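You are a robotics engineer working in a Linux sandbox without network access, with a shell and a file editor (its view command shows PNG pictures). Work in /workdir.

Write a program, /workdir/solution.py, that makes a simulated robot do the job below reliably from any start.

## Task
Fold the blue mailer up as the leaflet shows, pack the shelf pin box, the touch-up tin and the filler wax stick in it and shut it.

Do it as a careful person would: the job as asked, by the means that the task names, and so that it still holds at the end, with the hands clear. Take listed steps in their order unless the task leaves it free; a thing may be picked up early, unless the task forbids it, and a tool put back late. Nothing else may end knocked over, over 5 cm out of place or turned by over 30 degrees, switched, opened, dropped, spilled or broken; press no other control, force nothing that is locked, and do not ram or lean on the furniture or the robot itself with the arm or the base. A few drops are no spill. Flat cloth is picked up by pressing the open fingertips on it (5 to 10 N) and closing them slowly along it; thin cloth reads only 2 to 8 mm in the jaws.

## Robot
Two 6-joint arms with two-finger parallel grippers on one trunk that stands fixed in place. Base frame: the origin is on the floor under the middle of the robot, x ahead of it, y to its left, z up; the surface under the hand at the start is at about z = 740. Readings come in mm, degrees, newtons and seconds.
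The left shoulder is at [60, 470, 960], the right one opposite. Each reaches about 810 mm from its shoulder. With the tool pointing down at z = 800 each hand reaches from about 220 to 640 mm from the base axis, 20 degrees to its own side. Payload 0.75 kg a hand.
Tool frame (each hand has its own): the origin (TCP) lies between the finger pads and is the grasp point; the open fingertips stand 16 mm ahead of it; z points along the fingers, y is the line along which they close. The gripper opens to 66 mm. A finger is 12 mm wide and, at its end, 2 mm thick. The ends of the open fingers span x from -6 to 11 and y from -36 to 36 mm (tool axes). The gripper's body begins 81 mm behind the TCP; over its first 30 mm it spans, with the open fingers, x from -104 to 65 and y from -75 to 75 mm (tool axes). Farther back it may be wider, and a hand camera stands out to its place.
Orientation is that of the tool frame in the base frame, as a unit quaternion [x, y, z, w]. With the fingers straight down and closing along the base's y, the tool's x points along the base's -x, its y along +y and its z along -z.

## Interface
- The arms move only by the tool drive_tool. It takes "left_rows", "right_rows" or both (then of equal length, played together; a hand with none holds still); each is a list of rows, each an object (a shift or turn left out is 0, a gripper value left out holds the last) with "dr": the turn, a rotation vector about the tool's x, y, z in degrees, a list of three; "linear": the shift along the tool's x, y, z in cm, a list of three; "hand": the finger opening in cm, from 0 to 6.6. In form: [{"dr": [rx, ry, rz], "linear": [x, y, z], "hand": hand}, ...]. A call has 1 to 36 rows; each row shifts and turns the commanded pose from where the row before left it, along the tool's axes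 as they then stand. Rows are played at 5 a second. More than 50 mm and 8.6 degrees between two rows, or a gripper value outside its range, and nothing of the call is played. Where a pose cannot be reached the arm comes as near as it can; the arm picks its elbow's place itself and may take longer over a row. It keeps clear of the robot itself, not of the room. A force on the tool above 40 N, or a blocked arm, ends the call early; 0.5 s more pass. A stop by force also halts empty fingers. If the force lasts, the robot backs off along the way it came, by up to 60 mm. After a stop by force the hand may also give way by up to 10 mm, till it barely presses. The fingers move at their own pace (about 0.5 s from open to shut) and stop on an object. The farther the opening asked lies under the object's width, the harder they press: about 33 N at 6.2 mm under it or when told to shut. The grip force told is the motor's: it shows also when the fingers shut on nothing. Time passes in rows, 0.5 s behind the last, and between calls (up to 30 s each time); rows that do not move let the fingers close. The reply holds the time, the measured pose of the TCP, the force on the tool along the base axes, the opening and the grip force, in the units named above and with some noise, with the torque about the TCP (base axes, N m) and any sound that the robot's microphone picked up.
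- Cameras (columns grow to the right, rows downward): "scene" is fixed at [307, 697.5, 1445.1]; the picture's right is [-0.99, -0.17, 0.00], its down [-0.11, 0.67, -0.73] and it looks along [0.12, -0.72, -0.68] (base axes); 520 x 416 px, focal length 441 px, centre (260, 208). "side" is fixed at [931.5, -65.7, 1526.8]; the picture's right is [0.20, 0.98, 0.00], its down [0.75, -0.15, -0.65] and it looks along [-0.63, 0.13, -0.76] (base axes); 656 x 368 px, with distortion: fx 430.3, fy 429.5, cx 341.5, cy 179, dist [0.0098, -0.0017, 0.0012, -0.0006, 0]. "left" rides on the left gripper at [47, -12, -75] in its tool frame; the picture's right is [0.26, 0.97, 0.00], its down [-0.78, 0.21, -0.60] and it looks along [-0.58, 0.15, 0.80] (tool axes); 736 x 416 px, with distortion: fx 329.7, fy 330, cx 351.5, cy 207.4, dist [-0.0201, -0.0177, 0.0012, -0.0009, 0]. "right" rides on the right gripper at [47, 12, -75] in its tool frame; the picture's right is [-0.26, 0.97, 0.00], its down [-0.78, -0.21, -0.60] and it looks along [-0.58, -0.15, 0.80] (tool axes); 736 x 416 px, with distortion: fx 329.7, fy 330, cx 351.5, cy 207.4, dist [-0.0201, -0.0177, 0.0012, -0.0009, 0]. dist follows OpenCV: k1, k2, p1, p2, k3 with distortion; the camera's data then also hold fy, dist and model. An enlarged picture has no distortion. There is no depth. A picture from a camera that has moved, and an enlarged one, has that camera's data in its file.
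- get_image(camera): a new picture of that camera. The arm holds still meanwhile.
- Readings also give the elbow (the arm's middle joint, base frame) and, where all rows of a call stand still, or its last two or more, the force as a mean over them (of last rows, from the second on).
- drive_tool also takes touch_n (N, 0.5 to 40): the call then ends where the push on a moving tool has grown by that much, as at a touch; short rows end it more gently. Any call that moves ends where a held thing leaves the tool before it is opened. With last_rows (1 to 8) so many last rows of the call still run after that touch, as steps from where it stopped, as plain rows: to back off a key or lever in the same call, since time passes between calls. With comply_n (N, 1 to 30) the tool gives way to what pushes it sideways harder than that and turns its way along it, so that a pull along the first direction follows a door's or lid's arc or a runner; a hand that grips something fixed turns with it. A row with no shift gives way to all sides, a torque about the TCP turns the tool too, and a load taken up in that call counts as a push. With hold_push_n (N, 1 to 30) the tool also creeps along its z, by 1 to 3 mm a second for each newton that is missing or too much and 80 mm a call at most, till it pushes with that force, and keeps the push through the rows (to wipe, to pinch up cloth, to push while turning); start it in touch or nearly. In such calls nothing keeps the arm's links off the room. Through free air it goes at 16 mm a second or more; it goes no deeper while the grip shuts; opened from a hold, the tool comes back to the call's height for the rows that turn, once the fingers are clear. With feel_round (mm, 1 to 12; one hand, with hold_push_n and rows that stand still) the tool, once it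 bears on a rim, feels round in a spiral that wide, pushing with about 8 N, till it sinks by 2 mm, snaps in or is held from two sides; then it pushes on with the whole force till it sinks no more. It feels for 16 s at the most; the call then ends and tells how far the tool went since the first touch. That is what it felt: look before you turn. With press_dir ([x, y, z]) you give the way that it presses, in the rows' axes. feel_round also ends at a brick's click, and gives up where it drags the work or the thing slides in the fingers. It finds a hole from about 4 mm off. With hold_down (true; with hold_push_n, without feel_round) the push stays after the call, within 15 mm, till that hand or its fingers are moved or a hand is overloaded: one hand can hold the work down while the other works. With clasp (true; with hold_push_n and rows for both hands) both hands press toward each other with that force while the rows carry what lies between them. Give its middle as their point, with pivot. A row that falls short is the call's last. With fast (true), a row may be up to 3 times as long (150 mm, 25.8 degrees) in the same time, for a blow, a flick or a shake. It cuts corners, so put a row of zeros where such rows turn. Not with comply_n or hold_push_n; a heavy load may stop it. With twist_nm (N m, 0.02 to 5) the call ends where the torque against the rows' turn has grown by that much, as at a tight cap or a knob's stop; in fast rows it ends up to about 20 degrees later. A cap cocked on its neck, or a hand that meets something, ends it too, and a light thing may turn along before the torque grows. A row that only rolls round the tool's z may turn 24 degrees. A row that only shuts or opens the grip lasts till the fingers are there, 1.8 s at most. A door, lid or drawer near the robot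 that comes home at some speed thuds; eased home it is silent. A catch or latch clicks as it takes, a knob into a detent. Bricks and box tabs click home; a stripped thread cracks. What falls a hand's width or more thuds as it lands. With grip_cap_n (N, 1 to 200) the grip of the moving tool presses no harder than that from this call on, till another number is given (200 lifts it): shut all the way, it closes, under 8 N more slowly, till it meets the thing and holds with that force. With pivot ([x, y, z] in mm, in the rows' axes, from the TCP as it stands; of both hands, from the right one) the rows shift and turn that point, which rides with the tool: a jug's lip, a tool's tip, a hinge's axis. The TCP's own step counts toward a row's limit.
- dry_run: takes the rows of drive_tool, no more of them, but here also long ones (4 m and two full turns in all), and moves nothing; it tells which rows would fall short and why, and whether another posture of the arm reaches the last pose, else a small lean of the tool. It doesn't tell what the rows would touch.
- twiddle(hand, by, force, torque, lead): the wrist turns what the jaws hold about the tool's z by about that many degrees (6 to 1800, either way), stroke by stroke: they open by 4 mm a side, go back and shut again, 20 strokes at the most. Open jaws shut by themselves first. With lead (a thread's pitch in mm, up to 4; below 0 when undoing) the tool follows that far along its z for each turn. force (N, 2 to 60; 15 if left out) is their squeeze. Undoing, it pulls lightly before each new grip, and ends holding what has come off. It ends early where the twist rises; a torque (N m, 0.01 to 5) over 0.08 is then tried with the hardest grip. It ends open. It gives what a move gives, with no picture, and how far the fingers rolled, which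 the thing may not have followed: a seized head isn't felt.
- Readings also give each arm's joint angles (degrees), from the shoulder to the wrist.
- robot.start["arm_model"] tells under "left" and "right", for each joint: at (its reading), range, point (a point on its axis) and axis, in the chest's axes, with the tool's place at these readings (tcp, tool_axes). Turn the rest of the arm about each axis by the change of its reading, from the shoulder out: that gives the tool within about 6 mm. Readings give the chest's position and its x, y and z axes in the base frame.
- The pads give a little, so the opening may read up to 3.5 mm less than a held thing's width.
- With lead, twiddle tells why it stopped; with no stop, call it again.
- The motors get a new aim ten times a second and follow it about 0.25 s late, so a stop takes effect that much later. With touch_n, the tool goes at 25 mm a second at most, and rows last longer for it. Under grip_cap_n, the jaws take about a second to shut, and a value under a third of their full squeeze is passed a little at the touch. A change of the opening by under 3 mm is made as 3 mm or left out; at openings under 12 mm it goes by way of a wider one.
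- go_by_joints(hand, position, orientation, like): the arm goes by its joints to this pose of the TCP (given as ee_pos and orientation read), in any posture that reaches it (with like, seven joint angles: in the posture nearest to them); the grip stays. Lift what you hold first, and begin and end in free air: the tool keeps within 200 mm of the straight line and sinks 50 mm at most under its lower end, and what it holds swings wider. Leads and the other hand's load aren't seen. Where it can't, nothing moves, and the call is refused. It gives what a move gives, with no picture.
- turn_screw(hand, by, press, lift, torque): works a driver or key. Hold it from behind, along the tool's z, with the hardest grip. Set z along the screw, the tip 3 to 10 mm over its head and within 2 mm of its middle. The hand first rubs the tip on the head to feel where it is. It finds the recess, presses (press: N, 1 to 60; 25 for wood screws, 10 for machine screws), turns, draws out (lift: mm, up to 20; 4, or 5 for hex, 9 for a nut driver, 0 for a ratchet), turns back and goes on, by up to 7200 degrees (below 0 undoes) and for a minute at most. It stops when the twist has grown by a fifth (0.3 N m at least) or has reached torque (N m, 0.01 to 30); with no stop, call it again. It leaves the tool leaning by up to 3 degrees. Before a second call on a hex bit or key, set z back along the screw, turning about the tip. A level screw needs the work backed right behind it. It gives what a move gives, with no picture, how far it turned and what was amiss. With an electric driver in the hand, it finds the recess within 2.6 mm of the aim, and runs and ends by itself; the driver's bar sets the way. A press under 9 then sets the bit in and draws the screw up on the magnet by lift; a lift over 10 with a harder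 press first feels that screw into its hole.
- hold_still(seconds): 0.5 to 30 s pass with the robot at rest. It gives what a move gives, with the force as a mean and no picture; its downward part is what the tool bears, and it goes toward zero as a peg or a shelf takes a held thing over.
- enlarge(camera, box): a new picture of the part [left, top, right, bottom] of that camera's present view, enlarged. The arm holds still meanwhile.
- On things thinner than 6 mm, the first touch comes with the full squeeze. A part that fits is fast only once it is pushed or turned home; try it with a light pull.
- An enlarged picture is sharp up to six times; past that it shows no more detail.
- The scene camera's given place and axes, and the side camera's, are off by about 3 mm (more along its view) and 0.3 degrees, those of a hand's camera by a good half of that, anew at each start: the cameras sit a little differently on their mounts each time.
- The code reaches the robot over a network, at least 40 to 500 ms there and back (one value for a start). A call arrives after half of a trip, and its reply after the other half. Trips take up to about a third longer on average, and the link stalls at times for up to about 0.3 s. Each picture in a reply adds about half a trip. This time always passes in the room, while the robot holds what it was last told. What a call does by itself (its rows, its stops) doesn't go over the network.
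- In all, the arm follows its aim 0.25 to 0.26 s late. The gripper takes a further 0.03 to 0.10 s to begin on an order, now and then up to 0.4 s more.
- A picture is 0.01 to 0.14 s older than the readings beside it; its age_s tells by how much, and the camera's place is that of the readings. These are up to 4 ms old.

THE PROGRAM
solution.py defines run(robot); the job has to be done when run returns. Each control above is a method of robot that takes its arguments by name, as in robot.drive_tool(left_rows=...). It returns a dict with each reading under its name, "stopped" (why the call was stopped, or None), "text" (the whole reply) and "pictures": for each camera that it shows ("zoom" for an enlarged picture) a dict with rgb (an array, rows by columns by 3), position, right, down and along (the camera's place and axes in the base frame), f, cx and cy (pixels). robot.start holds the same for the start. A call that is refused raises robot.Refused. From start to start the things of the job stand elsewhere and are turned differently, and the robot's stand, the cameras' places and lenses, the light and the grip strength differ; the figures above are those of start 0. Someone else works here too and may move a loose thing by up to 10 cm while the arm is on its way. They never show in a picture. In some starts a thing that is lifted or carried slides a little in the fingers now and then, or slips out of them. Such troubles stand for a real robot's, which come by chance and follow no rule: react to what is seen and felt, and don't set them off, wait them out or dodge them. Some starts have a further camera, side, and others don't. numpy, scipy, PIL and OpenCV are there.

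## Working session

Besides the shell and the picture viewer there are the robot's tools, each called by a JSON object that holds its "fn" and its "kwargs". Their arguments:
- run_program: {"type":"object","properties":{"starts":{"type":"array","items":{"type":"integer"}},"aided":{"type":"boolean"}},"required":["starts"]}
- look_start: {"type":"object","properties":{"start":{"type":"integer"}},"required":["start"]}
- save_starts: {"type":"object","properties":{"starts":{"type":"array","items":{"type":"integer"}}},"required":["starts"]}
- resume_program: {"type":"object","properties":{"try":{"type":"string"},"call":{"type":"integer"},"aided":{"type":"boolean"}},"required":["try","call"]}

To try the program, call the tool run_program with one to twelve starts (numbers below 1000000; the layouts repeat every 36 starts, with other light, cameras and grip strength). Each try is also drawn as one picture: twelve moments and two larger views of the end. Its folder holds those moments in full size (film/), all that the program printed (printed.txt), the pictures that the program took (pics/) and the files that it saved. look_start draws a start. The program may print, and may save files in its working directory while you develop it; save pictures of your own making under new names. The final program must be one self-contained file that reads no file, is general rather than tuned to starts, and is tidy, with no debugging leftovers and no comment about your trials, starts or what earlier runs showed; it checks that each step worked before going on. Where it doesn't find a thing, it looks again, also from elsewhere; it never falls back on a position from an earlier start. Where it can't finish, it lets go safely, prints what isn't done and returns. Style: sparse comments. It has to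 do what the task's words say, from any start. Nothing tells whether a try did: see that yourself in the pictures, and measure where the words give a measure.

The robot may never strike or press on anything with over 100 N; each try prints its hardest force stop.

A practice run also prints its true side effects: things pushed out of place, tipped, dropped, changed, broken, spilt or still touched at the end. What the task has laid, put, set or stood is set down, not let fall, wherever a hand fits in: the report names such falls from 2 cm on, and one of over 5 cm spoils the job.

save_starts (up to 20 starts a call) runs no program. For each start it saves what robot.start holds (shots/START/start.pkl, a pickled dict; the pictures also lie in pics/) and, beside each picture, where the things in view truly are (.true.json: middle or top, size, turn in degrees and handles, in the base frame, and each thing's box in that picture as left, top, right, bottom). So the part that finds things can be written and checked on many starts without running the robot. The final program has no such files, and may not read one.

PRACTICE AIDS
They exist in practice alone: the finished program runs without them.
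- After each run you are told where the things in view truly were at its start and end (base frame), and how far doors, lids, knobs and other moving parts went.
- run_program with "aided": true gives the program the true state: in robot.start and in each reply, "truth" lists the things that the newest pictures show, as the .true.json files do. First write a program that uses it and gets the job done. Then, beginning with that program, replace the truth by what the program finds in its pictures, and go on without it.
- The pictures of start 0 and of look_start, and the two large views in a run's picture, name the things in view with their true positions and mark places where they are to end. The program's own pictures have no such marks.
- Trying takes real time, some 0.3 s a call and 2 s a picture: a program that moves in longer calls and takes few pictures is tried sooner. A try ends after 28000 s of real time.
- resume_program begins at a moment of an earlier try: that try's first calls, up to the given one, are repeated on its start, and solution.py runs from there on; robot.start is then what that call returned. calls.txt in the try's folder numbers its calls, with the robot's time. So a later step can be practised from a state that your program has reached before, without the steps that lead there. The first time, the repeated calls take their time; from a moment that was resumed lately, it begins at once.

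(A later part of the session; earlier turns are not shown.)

```bash
cd /workdir; sed -n 1,560p dev/job.py
```

```text
from things import *
from collections import Counter
from contextlib import suppress
from functools import partial


UP = vec(0, 0, 1)
NONE = np.zeros(3)
HOME = vec(360, 0, TABLE, 0)
WALLS = {-1: 'front', 1: 'back'}
SIDE = (' outer', ' top', ' inner')
TRIES = 7
THINGS = [('shelf pin box', (70, 44, 18), 'left', (3, 36, 180), (0, 8)),
          ('touch-up tin', (48, 48, 18), 'left', (0, -45, -90), (15,)),
          ('filler wax stick', (80, 20, 17), 'right', (1, -3, 180), (0, 8))]


def cos(degrees):
    return np.cos(np.radians(degrees))


def sin(degrees):
    return np.sin(np.radians(degrees))


def lowest_tip(R, gap=OPEN):
    """The lowest point of the open fingers' inner edges, in tool axes."""
    return vec(2 - 6 * np.sign(np.round(R[2, 0], 1)), -gap / 2 * np.sign(R[2, 1]), 16)


def raised(P, height):
    return shifted(P, vec(0, 0, height, 0, 0, 0))


def rest_pose(hand):
    return tip_at(lean(-75 * hand.sign, -6), [285, 300 * hand.sign, 1125])


class Job(Rig):
    def __init__(self, robot):
        super().__init__(robot)
        self.things = [Thing(*row) for row in THINGS]
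        self.box, self.angles, self.expected = None, FLAT.copy(), {}
        self.surveyed = self.lid_home = False
        self.done, self.tried, self.locked, self.settled = 0, Counter(), [], []

    def locate(self):
        """Finds the flat blank and sets the cameras and the arms right by it."""
        middle = vec(400, 50, TABLE)
        views = [self.mask(self.cameras[name], name, middle) for name in self.fixed]
        for hand in self.hands.values():
            self.reset(hand)
        self.play({hand: self.track(hand, [rest_pose(hand)], speed=35) for hand in self.hands.values()})
        if self.again('locate'):
            for hand in self.hands.values():
                views.append(self.peer(hand, middle + (0, 120 * hand.sign, 0), 330))
                self.park(hand)
        wide = [self.view(name, middle) for name in self.cameras]
        self.box, score = search_blank([v for v in views if v] + [v for v in wide if v.name in self.fixed])
        self.robot.log('search', self.box, round(score, 2))
        self.white = {view.name: table_colour(view, self.box) for view in wide}
        views = [view for view in (self.view(name, self.extent(FLAT)) for name in self.fixed) if view]
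        fit = Fit(views, self.box, FLAT, 10, FLAT, (3, 0.005), (14, 10, 7, 5, 3, 2, 2))
        self.robot.log('fit', fit.pose, round(fit.share, 2), fit.matched.sum(), self.robot.state())
        if score < 0.5 or fit.share < 0.5:
            raise Stuck('the blank is not found')
        self.box = fit.pose
        for view in views:
            self.cameras[view.name].pose = view.pose
        for hand in self.hands.values():
            self.survey(hand)
        self.surveyed = True

    def at(self, u, v, w):
        return apply(self.origin(), [u, v, w])

    def origin(self):
        return placed(self.box)

    def put(self, R, point, tip=(2, 0, 16)):
        return self.origin() @ tip_at(R, point, tip)

    def extent(self, angles, margin=35):
        X = np.vstack([apply(M, corners) for M, corners in zip(BLANK.frames(self.box, angles), BLANK.corners)])
        return np.vstack([X + margin * way for way in np.vstack([np.eye(3), -np.eye(3)[:2]])])

    def expect(self, angles):
        self.expected.update({BLANK.index[name]: angle for name, angle in angles.items()})

    def look(self):
        """Measures the box's pose and folds, most widely those that have been worked on."""
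        expected, self.expected = self.expected, {}
        angles, sd = self.angles.copy(), np.full(len(FLAT), 1.)
        angles[list(expected)], sd[list(expected)], sd[self.settled] = list(expected.values()), 5, 0
        for _ in range(3):
            extent = np.vstack([self.extent(angles), self.extent(self.angles)])
            names = self.fixed + [hand.name for hand in self.hands.values() if self.parked(hand)]
            views = [view for view in (self.view(name, extent) for name in names) if view]
            match, before = Match(views, self.at(30, 0, 40)), self.box
            pose, angles = max(product((before, match.shift(before, angles)), (angles, self.angles)),
                               key=lambda guess: match.score(*guess))
            for reaches in ((10, 7, 5, 3), (5, 4, 3, 2, 2)):
                fit = Fit(views, pose, angles, 6, sd, (0.3, 0.0005), reaches)
                pose, angles = fit.pose, match.scan(fit.pose, fit.angles, expected, self.angles)
            fit = Fit(views, pose, angles, 3, sd, (0.3, 0.0005), (4, 3, 2, 2))
            self.box, self.angles, angles = fit.pose, fit.angles, fit.angles
            self.looked(views, fit, expected)
            if norm((self.box - before)[:2]) < 25:
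                break

    def angle(self, name):
        return self.angles[BLANK.index[name]]

    def press(self, hand, R, u, v, force=18, grip=OPEN):
        corner = (2 - 6 * np.sign(round(R[2, 0], 1)), 0, 16)
        self.move(hand, self.put(R, [u, v, 12], corner), speed=15, grip=grip)
        self.move(hand, self.put(R, [u, v, 3], corner), self.put(R, [u, v, 2.5], corner),
                  push=[NONE, -force * UP], speed=4)

    def ease(self, hand, rise=15):
        P = hand.pose(hand.aim)
        self.move(hand, P, *[shifted(P, vec(0, 0, h, 0, 0, 0)) for h in (4, 12, rise)], speed=20)

    def hold_box(self, hand, grip=8):
        """Holds the floor down on the hand's own side, leaving the other side free."""
        self.hold_floor(hand, 0, 49 * hand.sign, lean(90 * hand.sign, -8), grip=grip)

    def hold_middle(self, hand):
        """Holds the tray down by its floor, clear of the lid's flaps."""
        self.hold_floor(hand, -8, 24 * hand.sign, lean(-90 * hand.sign, 7, 90 * hand.sign), grip=36)

    def scoop(self, hand, R, hinge, out, radius, goal, force):
        """Lifts a flat flap by pressing a fingertip against its edge."""
        hinge, out, tip = vec(*hinge, 0), vec(*out, 0), lowest_tip(R)

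        def way(angle):
            return cos(angle) * out + sin(angle) * UP

        def at(angle, r, up=0):
            return self.put(R, hinge + r * way(angle) + up * UP, tip)

        def push(angle, up):
            return self.origin()[:3, :3] @ (up * UP - force * way(angle))

        self.swing(hand, at(0, radius + 10, 70), OPEN)
        for down in (4, 7, 10):
            self.move(hand, at(0, radius + 5, 12))
            self.move(hand, at(0, radius + 5), push=-(down + 1) * UP, speed=4)
            table = self.where(hand, tip)[2]
            self.move(hand, at(0, radius), push=push(0, -down), speed=2)
            point = self.where(hand, tip)
            miss = (point - hinge) @ out - radius
            self.robot.log('miss', round(miss, 1), round(table, 1), point, hand.force)
            if miss > -4 and point[2] < table + 1.2:
                break
            self.move(hand, at(0, radius + 5, 2))
        hinge += np.clip(miss, -3, 3) * out
        arc = goal * np.linspace(0.05, 1, 14)
        self.move(hand, *[at(angle, radius) for angle in arc], push=[push(angle / 2, 1) for angle in arc], speed=8)
        self.robot.log('scoop', self.where(hand, tip), hand.force, self.robot.state())
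        self.call('hold_still', seconds=3)
        self.move(hand, at(goal - 6, radius + 8), at(0.55 * goal, radius + 28))

    def crack_front(self, force, aim):
        """One finger holds the floor down beside the crease while the other lifts the wall by its notch."""
        hand, press, v = self.left, -1.35 * force * UP, aim - 2

        def at(turn, gap, inside, w=3):
            return self.put(rot([0, 1, 0], turn) @ lean(-90, 27), [inside - 54, v, w], (8, gap / 2, 16))

        self.swing(hand, at(-2.6, OPEN, 12, 90), OPEN)
        for last in (False, False, True):
            self.move(hand, at(-2.6, OPEN, 12, 12), speed=15)
            self.move(hand, *[at(-2.6, OPEN, 12)] * 2, push=[NONE, press], speed=4)
            miss = self.where(hand, (8, -hand.gap / 2, 16))[1] - aim
            self.robot.log('landed', aim, round(v, 1), round(miss, 1), self.where(hand, (8, -hand.gap / 2, 16)), hand.force)
            if last or abs(miss) < 2:
                break
            self.ease(hand)
            v -= 0.8 * miss
        self.move(hand, *[at(-2.6, 61, 12)] * 5, push=press, grip=42, grip_cap_n=force)
        self.robot.log('pinched', hand.gap, self.where(hand, (8, hand.gap / 2, 16)), self.where(hand, (8, -hand.gap / 2, 16)), hand.force)
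        hand.spot, span = vec(8, 28, 16), hand.gap - 3
        self.move(hand, at(40, span, 10), push=press, speed=21)
        hand.spot = Hand.spot
        self.move(hand, at(40, span, 10, 5), at(37, span + 4, 8, 12), at(20, OPEN, -1, 14), at(0, OPEN, 0, 30),
                  grip=[span + 3, span + 6, OPEN, OPEN], speed=15)

    def set_crease(self, hand, pose, push, goal, reached):
        """Leans on a fold till it has reached the goal, and holds it there so that the crease sets."""
        aim, held = goal, 0
        for _ in range(12):
            self.call('hold_still', seconds=4)
            angle = reached()
            self.robot.log('crease', round(angle), aim, hand.force, self.robot.state())
            held += angle > goal - 4
            if held == 3:
                break
            if abs(angle - goal) > 2:
                aim += np.clip(goal - angle, -4, 2.5)
                self.move(hand, pose(aim), push=push, speed=5)

    def push_front(self, goal):
        hand, rest, R, axes = self.left, self.angle('front'), lean(-90, 30), self.origin()[:3, :3]

        def gap(angle):
            return np.interp(angle, [60, 120], [OPEN, 32])

        def at(angle, clear=0):
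            r, drop = np.interp(angle, [80, 105], [61.3, 47]), np.interp(angle, [80, 105], [13, 0])
            u, w = -54 - r * cos(angle) - 1.5 * sin(angle) - clear, r * sin(angle) + 1.5 - 1.5 * cos(angle) - drop
            return self.put(R, [u, 30, max(2, w)], (8, -gap(angle) / 2, 16))

        def push(angle):
            forward, up = np.interp(angle, [30, 70, 150], [8, 4, 3]), np.interp(angle, [30, 90, 150], [2, 0, -5])
            return axes @ vec(forward, 0, up)

        def reached():
            u, _, w = self.where(hand, (8, -hand.gap / 2, 16))
            return np.degrees(np.arctan2(w - 1.5, -54 - u)) + 2

        self.swing(hand, raised(at(rest, 7), 70), gap(rest))
        self.move(hand, raised(at(rest, 7), 25), at(rest, 7), speed=12)
        arc = np.r_[np.arange(rest, goal - 5, 10), goal]
        self.move(hand, *map(at, arc), push=[push(a) for a in arc], grip=gap(arc), speed=8, grip_cap_n=200)
        self.set_crease(hand, at, push(goal), goal, reached)
        arc = [130, 110, 90, 75]
        self.move(hand, *map(at, arc), shifted(at(75), vec(0, 0, 50, 0, 0, 0)), grip=gap(arc + [75]), speed=15)

    def crack_wing(self, force):
        holder, R = lean(80, 35), lean(-90, 25, -90)
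        self.swing(self.right, self.put(holder, [172, -35, 90]), OPEN)
        self.press(self.right, holder, 172, -35, 22)
        self.scoop(self.left, R, (176, 82), (0, 1), 52.3, 46, force)

    def hold_floor(self, hand, u, v, R, force=20, grip=OPEN):
        self.swing(hand, self.put(R, [u, v, 100]), grip)
        self.press(hand, R, u, v, force, grip)

    def lift_lid(self):
        hand, tip, R = self.left, (2, 33, 16), lean(-90, 55, -90)

        def under(back):
            lid = back + min(0.5 * back, 12)
            point = [54 + 61 * cos(back) + 60 * cos(lid), 80, 61 * sin(back) + 60 * sin(lid)]
            return self.put(lean(-90, 57, min(0, 1.1 * back - 90)), point, tip)

        self.swing(hand, self.put(R, [174, 160, 90], tip), OPEN)
        self.move(hand, self.put(R, [174, 146, 12], tip))
        self.move(hand, *[self.put(R, [174, v, w], tip) for v, w in ((140, 2), (120, 2), (96, 3))], speed=8)
        self.robot.log('under', self.where(hand, tip), self.robot.state())
        self.move(hand, *[under(back) for back in (10, 25, 40, 55, 70, 84)], speed=10)
        self.robot.log('lifted', self.where(hand, tip), self.robot.state())
        away = shifted(under(33), np.r_[self.origin()[:3, 1] * 75, 0, 0, 0])
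        self.call('hold_still', seconds=6)
        self.move(hand, under(70), under(50), under(33), away)

    def lid_grip(self, back, lid, depth=0, off=0, slant=25):
        """The left hand on the lid from the side; lid is its angle to the table."""
        along, face = vec(cos(lid), 0, sin(lid)), vec(-sin(lid), 0, cos(lid))
        z = vec(0, -cos(slant), 0) - sin(slant) * along
        point = vec(54 + 60.8 * cos(back), 62, 1.5 + 60.8 * sin(back)) + 42 * along + depth * z + off * face
        return self.put(np.c_[np.cross(-face, z), -face, z], point)

    def fold_back(self, goal):
        """Holds the lid and drives the back wall over with it, leaving the lid bent back out of the way."""
        hand, rest, at, axes = self.left, self.angle('back'), self.lid_grip, self.origin()[:3, :3]
        lid = rest + self.angle('lid')

        def reached():
            w = self.where(hand, (2, 0, 16))[2] - 1.5 - 42 * sin(80)
            return 180 - np.degrees(np.arcsin(np.clip(w / 60.8, 0, 1)))

        off = min(26 * sin(self.angle('left wing')), 20)
        for short in (0, 6, 12, 18):
            far, near, over = [at(rest, lid, depth, off, 25 - short) for depth in (-125, -95, 0)]
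            grasp = at(rest + short, lid + short)
            if hand.reaches(raised(far, 50), near, over, grasp):
                break
        self.swing(hand, raised(far, 50), OPEN)
        self.move(hand, near)
        self.move(hand, over, speed=12)
        self.move(hand, *[grasp] * 5, grip=(40, 20, 0, 0, 0), grip_cap_n=200)
        self.robot.log('in', hand.gap, self.robot.state())
        stages = [(max(rest, back), lid) for back, lid in ((70, 40), (90, 30), (105, 22), (120, 20))]
        pushes = [axes @ vec(-sin(back), 0, cos(back)) * back / 25 for back, _ in stages]
        self.move(hand, *[at(*stage) for stage in stages], push=pushes, speed=8)
        self.call('hold_still', seconds=10)
        self.robot.log('lid', hand.gap, hand.force, self.robot.state())
        self.move(hand, at(130, 50), push=axes @ vec(-2, 0, -6), speed=8)
        self.ease(self.right, 30)
        self.move(self.right, shifted(self.right.pose(self.right.aim), vec(-20, -90, 110, 0, 0, 0)))
        self.robot.log('free', hand.gap, hand.force, self.robot.state())
        self.move(hand, at(140, 70), at(goal, 80), push=-7 * UP, speed=6)
        self.set_crease(hand, lambda back: at(back, 80), -7 * UP, goal, reached)
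        self.move(hand, at(135, 75), at(120, 65), at(105, 50), speed=10)
        self.move(hand, at(95, 40), at(95, 40, -95), grip=OPEN, speed=12)

    def ear_pose(self, hand, end, angle, clear=0):
        """The shut fingertips against an ear; end is -1 at the front wall and 1 at the back wall."""
        s, wall = hand.sign, self.angle('back' if end > 0 else 'front')
        r, off = np.interp(angle, [-30, 100], [38, 33]), 4 + clear
        out, side = 22 / np.tan(np.radians(wall)) - r * sin(angle) + off * cos(angle), r * cos(angle) + off * sin(angle)
< truncated 58 characters >5, 68] if end > 0 else [94, 96, 108])
        azimuth += max(s * self.box[3], 0) * (end < 0)
        roll = np.interp(angle, [-30, 90], [-35, 0]) * (end < 0)
        return self.put(lean(-s * azimuth, 54, s * roll), [end * (54 + out), s * (90 + side), 22])

    def fold_ear(self, hand, end, goal):
        rest = self.angle('%s %s ear' % (hand.name, 'back' if end > 0 else 'front'))
        axes, s = self.origin()[:3, :3], hand.sign

        def at(angle, clear=0, aside=0, up=0):
            return shifted(self.ear_pose(hand, end, angle, clear), np.r_[axes @ vec(0, s * aside, up), NONE])

        def push(angle):
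            return axes @ vec(-end * cos(angle), -s * sin(angle), 0) * np.interp(angle - rest, [0, 120], [0, 3])

        self.swing(hand, at(rest, 20, 50, 60), 0)
        self.move(hand, at(rest, 20, 40, 3), at(rest, 20), speed=12)
        arc = np.r_[np.arange(rest, goal - 7, 15), goal]
        self.move(hand, *map(at, arc), push=[push(a) for a in arc], speed=10)
        self.robot.log('ear', self.where(hand, (2, 0, 16)), hand.force, self.robot.state())
        self.call('hold_still', seconds=12)
        self.robot.log('held', self.where(hand, (2, 0, 16)), hand.force, self.robot.state())
        self.move(hand, at(130), at(100), at(75), at(75, 0, 45, 60), speed=15)

    def right_wall(self, hand, end):
        """Draws a wall upright by its ear, which slips in the light grip once it stands on the floor."""
        s = hand.sign

        def at(u, w):
            return self.put(rot([0, 1, 0], -10) @ lean(-90 * s, 5, -90 * s), [end * u, 89 * s, w])

        self.swing(hand, at(31, 100), 32)
        self.move(hand, at(31, 45), speed=12)
        self.move(hand, *[at(31, 45)] * 5, grip=0, grip_cap_n=4)
        self.robot.log('on ear', self.where(hand, (2, 0, 16)), hand.gap, hand.force, self.robot.state())
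        self.move(hand, at(23, 41), at(17, 34), push=self.origin()[:3, :3] @ vec(-2 * end, 0, -2), speed=4)
        self.robot.log('drawn', self.where(hand, (2, 0, 16)), hand.gap, hand.force, self.robot.state())
        self.move(hand, *[at(17, 34)] * 2, grip=26, grip_cap_n=200)
        self.move(hand, at(15, 100))

    def roll_pose(self, hand, outer, top, inner, along, tilt, outside=0):
        """One fingertip on a side's inner wall, the other at the given distance from the box's middle."""
        s, turn = hand.sign, outer + top + inner

        def way(angle):
            return vec(cos(angle), sin(angle))

        end = vec(93.3, 1.5) + 61 * way(outer) + 6.8 * way(outer + top) + 59.6 * way(turn) + 1.5 * way(turn - 90)
        tip = end - (59.6 - along) * way(max(turn, 113 - tilt)) + 2 * way(-tilt) * np.interp(turn, [120, 180], [1, 0])
        gap = max(outside - tip[0], 0) / cos(tilt)
        R = rot([0, 1, 0], -10) @ lean(-90 * s, tilt, -90 * s)
        return self.put(R, [2, s * tip[0], max(tip[1], 4.5 + turn / 60)], (2, -s * gap / 2, 16)), gap

    def roll_side(self, hand):
        """Raises the outer wall, sets the crease at its top, and turns the inner wall down over the ears."""
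        s, (outer, top, inner), axes = hand.sign, self.side(hand), self.origin()[:3, :3]
        rest = outer, (top + inner) / 2, (top + inner) / 2

        def follow(*stages, speed, force=0):
            angles = [np.maximum(stage[:3], rest) for stage in stages]
            poses, gaps = zip(*[self.roll_pose(hand, *a, *stage[3:]) for a, stage in zip(angles, stages)])
            pushes = [force * axes @ vec(0, -s * sin(sum(a)), cos(sum(a))) for a in angles]
            self.move(hand, *poses, grip=gaps, push=pushes, speed=speed)
            self.robot.log('roll', stages[-1], hand.gap, hand.force, self.robot.state())

        def under(angle, r):
            point = [2, s * (95.3 + r * cos(angle)), max(r * sin(angle), 3.5)]
            return self.put(rot([0, 1, 0], -10) @ lean(-90 * s, 44, -90 * s), point, (2, s * OPEN / 2, 16))

        creased = outer > 6 and top + inner > 45
        entry = under(outer - 12, 48) if creased else self.roll_pose(hand, outer, max(top + inner, 10), 0, 42, 42)[0]
        aside = np.r_[axes[:, 1] * s, NONE]
        self.swing(hand, raised(shifted(entry, 40 * aside), 80), OPEN * creased)
        self.move(hand, raised(shifted(entry, 40 * aside), 30))
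        self.move(hand, shifted(entry, 20 * aside), entry, speed=8)
        if creased:
            self.move(hand, *[under(angle, 48) for angle in np.linspace(outer, 90, 6)], speed=8)
        else:
            follow(*[(outer, 16, 4, 42, 44) for outer in (4, 16, 32, 48, 64, 80)], speed=10)
            follow((66, 16, 4, 30, 46), (64, 16, 4, 13, 46, 138), (78, 16, 4, 13, 44, 124), speed=8)
        follow((90, 16, 4, 13, 42, 108 - 10 * creased), speed=8)
        follow((91, 32, 8, 13, 40, 106), (91, 54, 8, 13, 38, 104), speed=4, force=4)
        follow((91, 74, 8, 13, 34, 103), (91, 92, 8, 13, 30, 102), speed=4, force=6)
        self.call('hold_still', seconds=6)
        self.robot.log('set', self.robot.state())
        follow((90, 70, 8, 15, 30, 103), (90, 66, 8, 28, 28, 103), (90, 66, 10, 42, 24, 102), speed=6)
        follow((90, 81, 14, 42, 20, 100), (90, 90, 20, 42, 16, 98), speed=10)
        for stage in ((92, 28, 42, 12, 97), (92, 43, 45, 9, 97), (92, 58, 50, 6, 97), (90, 72, 54, 4, 96)):
            follow((90, *stage), speed=6)
            if hand.force[2] > 22:
                raise Stuck('the inner wall is blocked')

    def astride(self, hand, w, v=90, tilt=2):
        return self.put(rot([0, 1, 0], -8) @ lean(-90 * hand.sign, tilt, -90 * hand.sign), [0, v * hand.sign, w])

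    def seat_tabs(self, hand):
        """Squeezes the inner wall home at its foot, then drags it down till its tabs click into their slots."""
        for w in (9, 6, 5, 5):
            self.move(hand, *[self.astride(hand, w, v) for v in (86, 89, 90, 90, 90)], grip=0)
            self.robot.log('squeeze', hand.gap, hand.force, self.clicks, self.robot.state())
            if hand.gap < 4:
                raise Stuck('the side wall is not in the fingers')
            if hand.gap < 10:
                break
            self.move(hand, *[self.astride(hand, w, 84)] * 2, grip=27)
        else:
            raise Stuck('not home')
        self.move(hand, *[self.astride(hand, w)] * 6, grip=0, grip_cap_n=4)
        self.robot.log('light', hand.gap, hand.force, self.clicks, self.robot.state())
        for squeeze in (14, 17, 19, 20):
            if self.clicks >= 2:
                break
            self.move(hand, self.astride(hand, 30), speed=10)
            self.move(hand, *[self.astride(hand, 30)] * 4, grip=0, grip_cap_n=squeeze)
            self.move(hand, *[self.astride(hand, w) for w in (30, 22, 16, 16, 16)], push=-1.5 * squeeze * UP, speed=3)
            self.robot.log('drag', hand.gap, self.where(hand, (2, 0, 16)), hand.force, self.clicks, self.robot.state())
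            self.move(hand, *[self.astride(hand, 14)] * 6, grip=0, grip_cap_n=4)
            self.robot.log('light', hand.gap, hand.force, self.clicks, self.robot.state())
        self.move(hand, *[self.astride(hand, w) for w in (14, 14, 100)], grip=26, grip_cap_n=200)

    def press_rim(self, hand):
        R = lean(-90 * hand.sign, 0)
        self.swing(hand, self.put(R, [0, 86 * hand.sign, 95]), 50)
        self.move(hand, *[self.put(R, [0, 86 * hand.sign, w]) for w in (72, 65, 64, 64, 64)],
                  push=[NONE, NONE] + [-22 * UP] * 3, speed=6)
        self.robot.log('rim', self.where(hand, (2, 0, 16)), hand.force, self.clicks, self.robot.state())
        self.ease(hand, 40)

    def crack_side(self, hand, force):
        s = hand.sign
        self.scoop(hand, lean(-90 * s, 8, -90 * s), (0, 128 * s), (0, s), 92.7, 34, force)

    def lid_axes(self, slope):
        """Along the lid, to the left, and away from the lid's inner face."""
        return self.origin() @ frame(rot([0, 1, 0], -slope), [54, 0, 62.3])

    def lid_slope(self):
        return self.angle('back') + self.angle('lid')

    def from_side(self, hand, slant, point, tip=(2, 0, 16)):
        """A pose in the lid's axes with the jaws square to the lid."""
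        y, z = -hand.sign * UP, vec(-sin(slant), -hand.sign * cos(slant), 0)
        return tip_at(np.c_[np.cross(y, z), y, z], point, tip)

    def bend_flap(self, hand, grasps, hinge, axis, rest, goal):
        """Takes one of the lid's flaps by the first grasp within reach and turns it about its hinge."""
        lid = self.lid_axes(self.lid_slope())

        def at(angle, back=0):
            return lid @ about(axis, vec(*hinge), angle) @ grasp @ frame(np.eye(3), [0, 0, -back])

        for grasp in grasps:
            if hand.reaches(raised(at(rest, 85), 60), at(rest, 65), at(rest), at(goal)):
                break
        self.swing(hand, raised(at(rest, 85), 60), 40)
        self.move(hand, at(rest, 65), at(rest), speed=15)
        self.move(hand, *[at(rest)] * 4, grip=0, grip_cap_n=200)
        self.robot.log('flap', hand.gap, hand.force, self.robot.state())
        self.move(hand, *[at(angle) for angle in np.linspace(rest, goal, 9)[1:]], speed=15)
        self.robot.log('bent', hand.gap, hand.force, self.robot.state())
        self.call('hold_still', seconds=3)
        self.move(hand, at(0.85 * goal), at(0.7 * goal), speed=15)
        self.move(hand, at(0.6 * goal), at(0.6 * goal), at(0.55 * goal, 70), grip=35, speed=15)

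    def tuck_grasp(self, hand, slant):
        return self.from_side(hand, slant, [132, 42 * hand.sign, 0]) @ frame(rot([0, 0, 1], 180), [4, 0, 0])

    def bend_tuck(self, hand, goal):
        grasps = [self.tuck_grasp(hand, slant) for slant in (17, 11, 5)]
        self.bend_flap(hand, grasps, (104.3, 0, 0), (0, -1, 0), self.angle('tuck'), goal)

    def open_lid(self, hand):
        """Bends the lid back by its tuck, so that it springs against the finger that shuts it."""
        grasp = about((0, -1, 0), vec(104.3, 0, 0), self.angle('tuck')) @ self.tuck_grasp(hand, 6)
        far = hand.reaches(self.lid_axes(11) @ grasp)
        self.bend_flap(hand, [grasp], (0, 0, 0), (0, 1, 0), 0, self.lid_slope() - (15 if far else 28))

    def bend_wing(self, hand, goal=102):
        s = hand.sign
        grasps = [self.from_side(hand, slant, [52, 95 * s, 0]) for slant in (22, 15)]
        self.bend_flap(hand, grasps, (0, 82 * s, 0), (s, 0, 0), self.angle(hand.name + ' wing'), goal)

    def wing_pose(self, hand, angle, clear=0):
        """One fingertip on the wing's back, the other behind the lid."""
        s, r = hand.sign, 38
        v, n = 82 + r * cos(angle) + 1.5 * sin(angle) + clear, r * sin(angle) - 1.5 * cos(angle)
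        gap = n + np.interp(angle, [85, 115], [12, 1.5])
        return self.lid_axes(self.lid_slope()) @ self.from_side(hand, 22, [58, s * v, n], (2, -s * gap / 2, 16)), gap

    def squeeze_wing(self, hand, goal):
        rest = self.angle(hand.name + ' wing')
        start, gap = self.wing_pose(hand, rest, 30)
        self.swing(hand, shifted(start, vec(0, 25 * hand.sign, 50, 0, 0, 0)), gap)
        self.move(hand, start)
        poses, gaps = zip(*[self.wing_pose(hand, angle) for angle in np.linspace(rest, goal, 8)])
        self.move(hand, *poses, grip=gaps, speed=8)
        self.robot.log('wing', hand.gap, hand.force, self.robot.state())
        self.call('hold_still', seconds=12)
        self.robot.log('held', hand.gap, hand.force, self.robot.state())
        poses, gaps = zip(*[self.wing_pose(hand, *stage) for stage in ((130, 0), (110, 0), (85, 0), (85, 50))])
        self.move(hand, *poses, grip=gaps, speed=12)

    def hold_rim(self, hand):
        """Holds the box down by a side wall's outer corner, clear of the lid."""
        s = hand.sign

        def at(v, w):
            return self.put(lean(-90 * s, 45, -90 * s), [-5, s * v, w], (2, -s * 4.5, 16))

        self.swing(hand, at(135, 120), 9)
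        self.move(hand, at(105, 69), at(89, 67.5), speed=10)
        self.move(hand, at(89, 64), at(89, 63.5), push=[NONE, -20 * UP], speed=4)

    def lid_pose(self, hand, slope, along, pitch, gap, tuck=None):
        """One fingertip behind the lid; the other is beyond its end, or bends the tuck as far as given."""
        s, way, face = hand.sign, vec(cos(slope), 0, sin(slope)), vec(-sin(slope), 0, cos(slope))
        R = rot([0, 1, 0], -pitch) @ lean(-90 * s, 32)
        tip = along * way - np.interp(slope, [30, 95], [9.5, 1.5]) * face
        if tuck is not None:
            normal = vec(sin(slope + tuck), 0, -cos(slope + tuck))
            gap = ((104.3 * way - tip) @ normal + 2.5) / (-s * R[:, 1] @ normal)
        return self.put(R, tip + [54, 20 * s, 62.3], (8, s * gap / 2, 16)), gap

    def close_lid(self, hand):
        def follow(*stages, speed, sink=0):
            """Gives how far the finger on the lid has stayed above its aim."""
            poses, gaps = zip(*[self.lid_pose(hand, *stage) for stage in stages])
            self.move(hand, *[raised(P, -sink) for P in poses], grip=gaps, speed=speed)
            self.robot.log('lid', stages[-1][0], round(sink, 1), hand.gap, hand.force, self.where(hand, (8, -hand.gap / 2, 16)), self.robot.state())
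            if norm(hand.force) > 28:
                raise Stuck('the lid is blocked')
            return apply(hand.pose() - poses[-1], (8, hand.sign * gaps[-1] / 2, 16))[2]

        rest = self.lid_slope()
        start = shifted(self.lid_pose(hand, rest, 102, 0, 50)[0], np.r_[self.origin()[:3, :3] @ vec(20, 0, 0), NONE])
        self.swing(hand, start @ frame(np.eye(3), [0, 0, -90]), 50)
        self.move(hand, start, speed=12)
        follow(*[(slope, np.interp(slope, [30, 90], [102, 95]), 0, np.interp(slope, [45, 80], [40, OPEN]))
                 for slope in np.linspace(rest, 100, 7)], speed=10)
        follow((112, 95, -3, OPEN), (124, 95, -7, OPEN), (136, 93, -10, OPEN), speed=6)
        follow((136, 92, -10, 44), (137, 90, -8, 44), speed=2)
        sink, lag = 0, follow((138, 80, -2, 0, 68), (140, 70, 4, 0, 92), (143, 58, 12, 0, 126), speed=4)
        # The tuck stays bent till its end is well below the front wall's rim.
        for stage in ((148, 53, 13, 0, 125), (153, 49, 13, 0, 121), (158, 48, 11, 0, 116), (163, 50, 8, 0, 108)):
            sink = np.clip(sink + 0.7 * lag, 0, 10)
            lag = follow(stage, speed=4, sink=sink)
        follow((164, 54, 7, OPEN), (166, 76, 3, OPEN), speed=4, sink=0.7 * sink)
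        holder = self.other(hand)
        P, aside = holder.pose(holder.aim), np.r_[self.origin()[:3, 1] * holder.sign, NONE]
        self.move(holder, P, raised(P, 4), raised(shifted(P, 25 * aside), 20), raised(shifted(P, 80 * aside), 70))
        follow((173, 76, 0, OPEN), speed=4, sink=0.4 * sink)
        self.press_lid(hand)

    def press_lid(self, hand):
        poses = [self.lid_pose(hand, slope, 76, 0, OPEN)[0] for slope in (180, 182)]
        self.move(hand, *poses, speed=4, push=[NONE, -8 * UP])
        self.call('hold_still', seconds=15)
```

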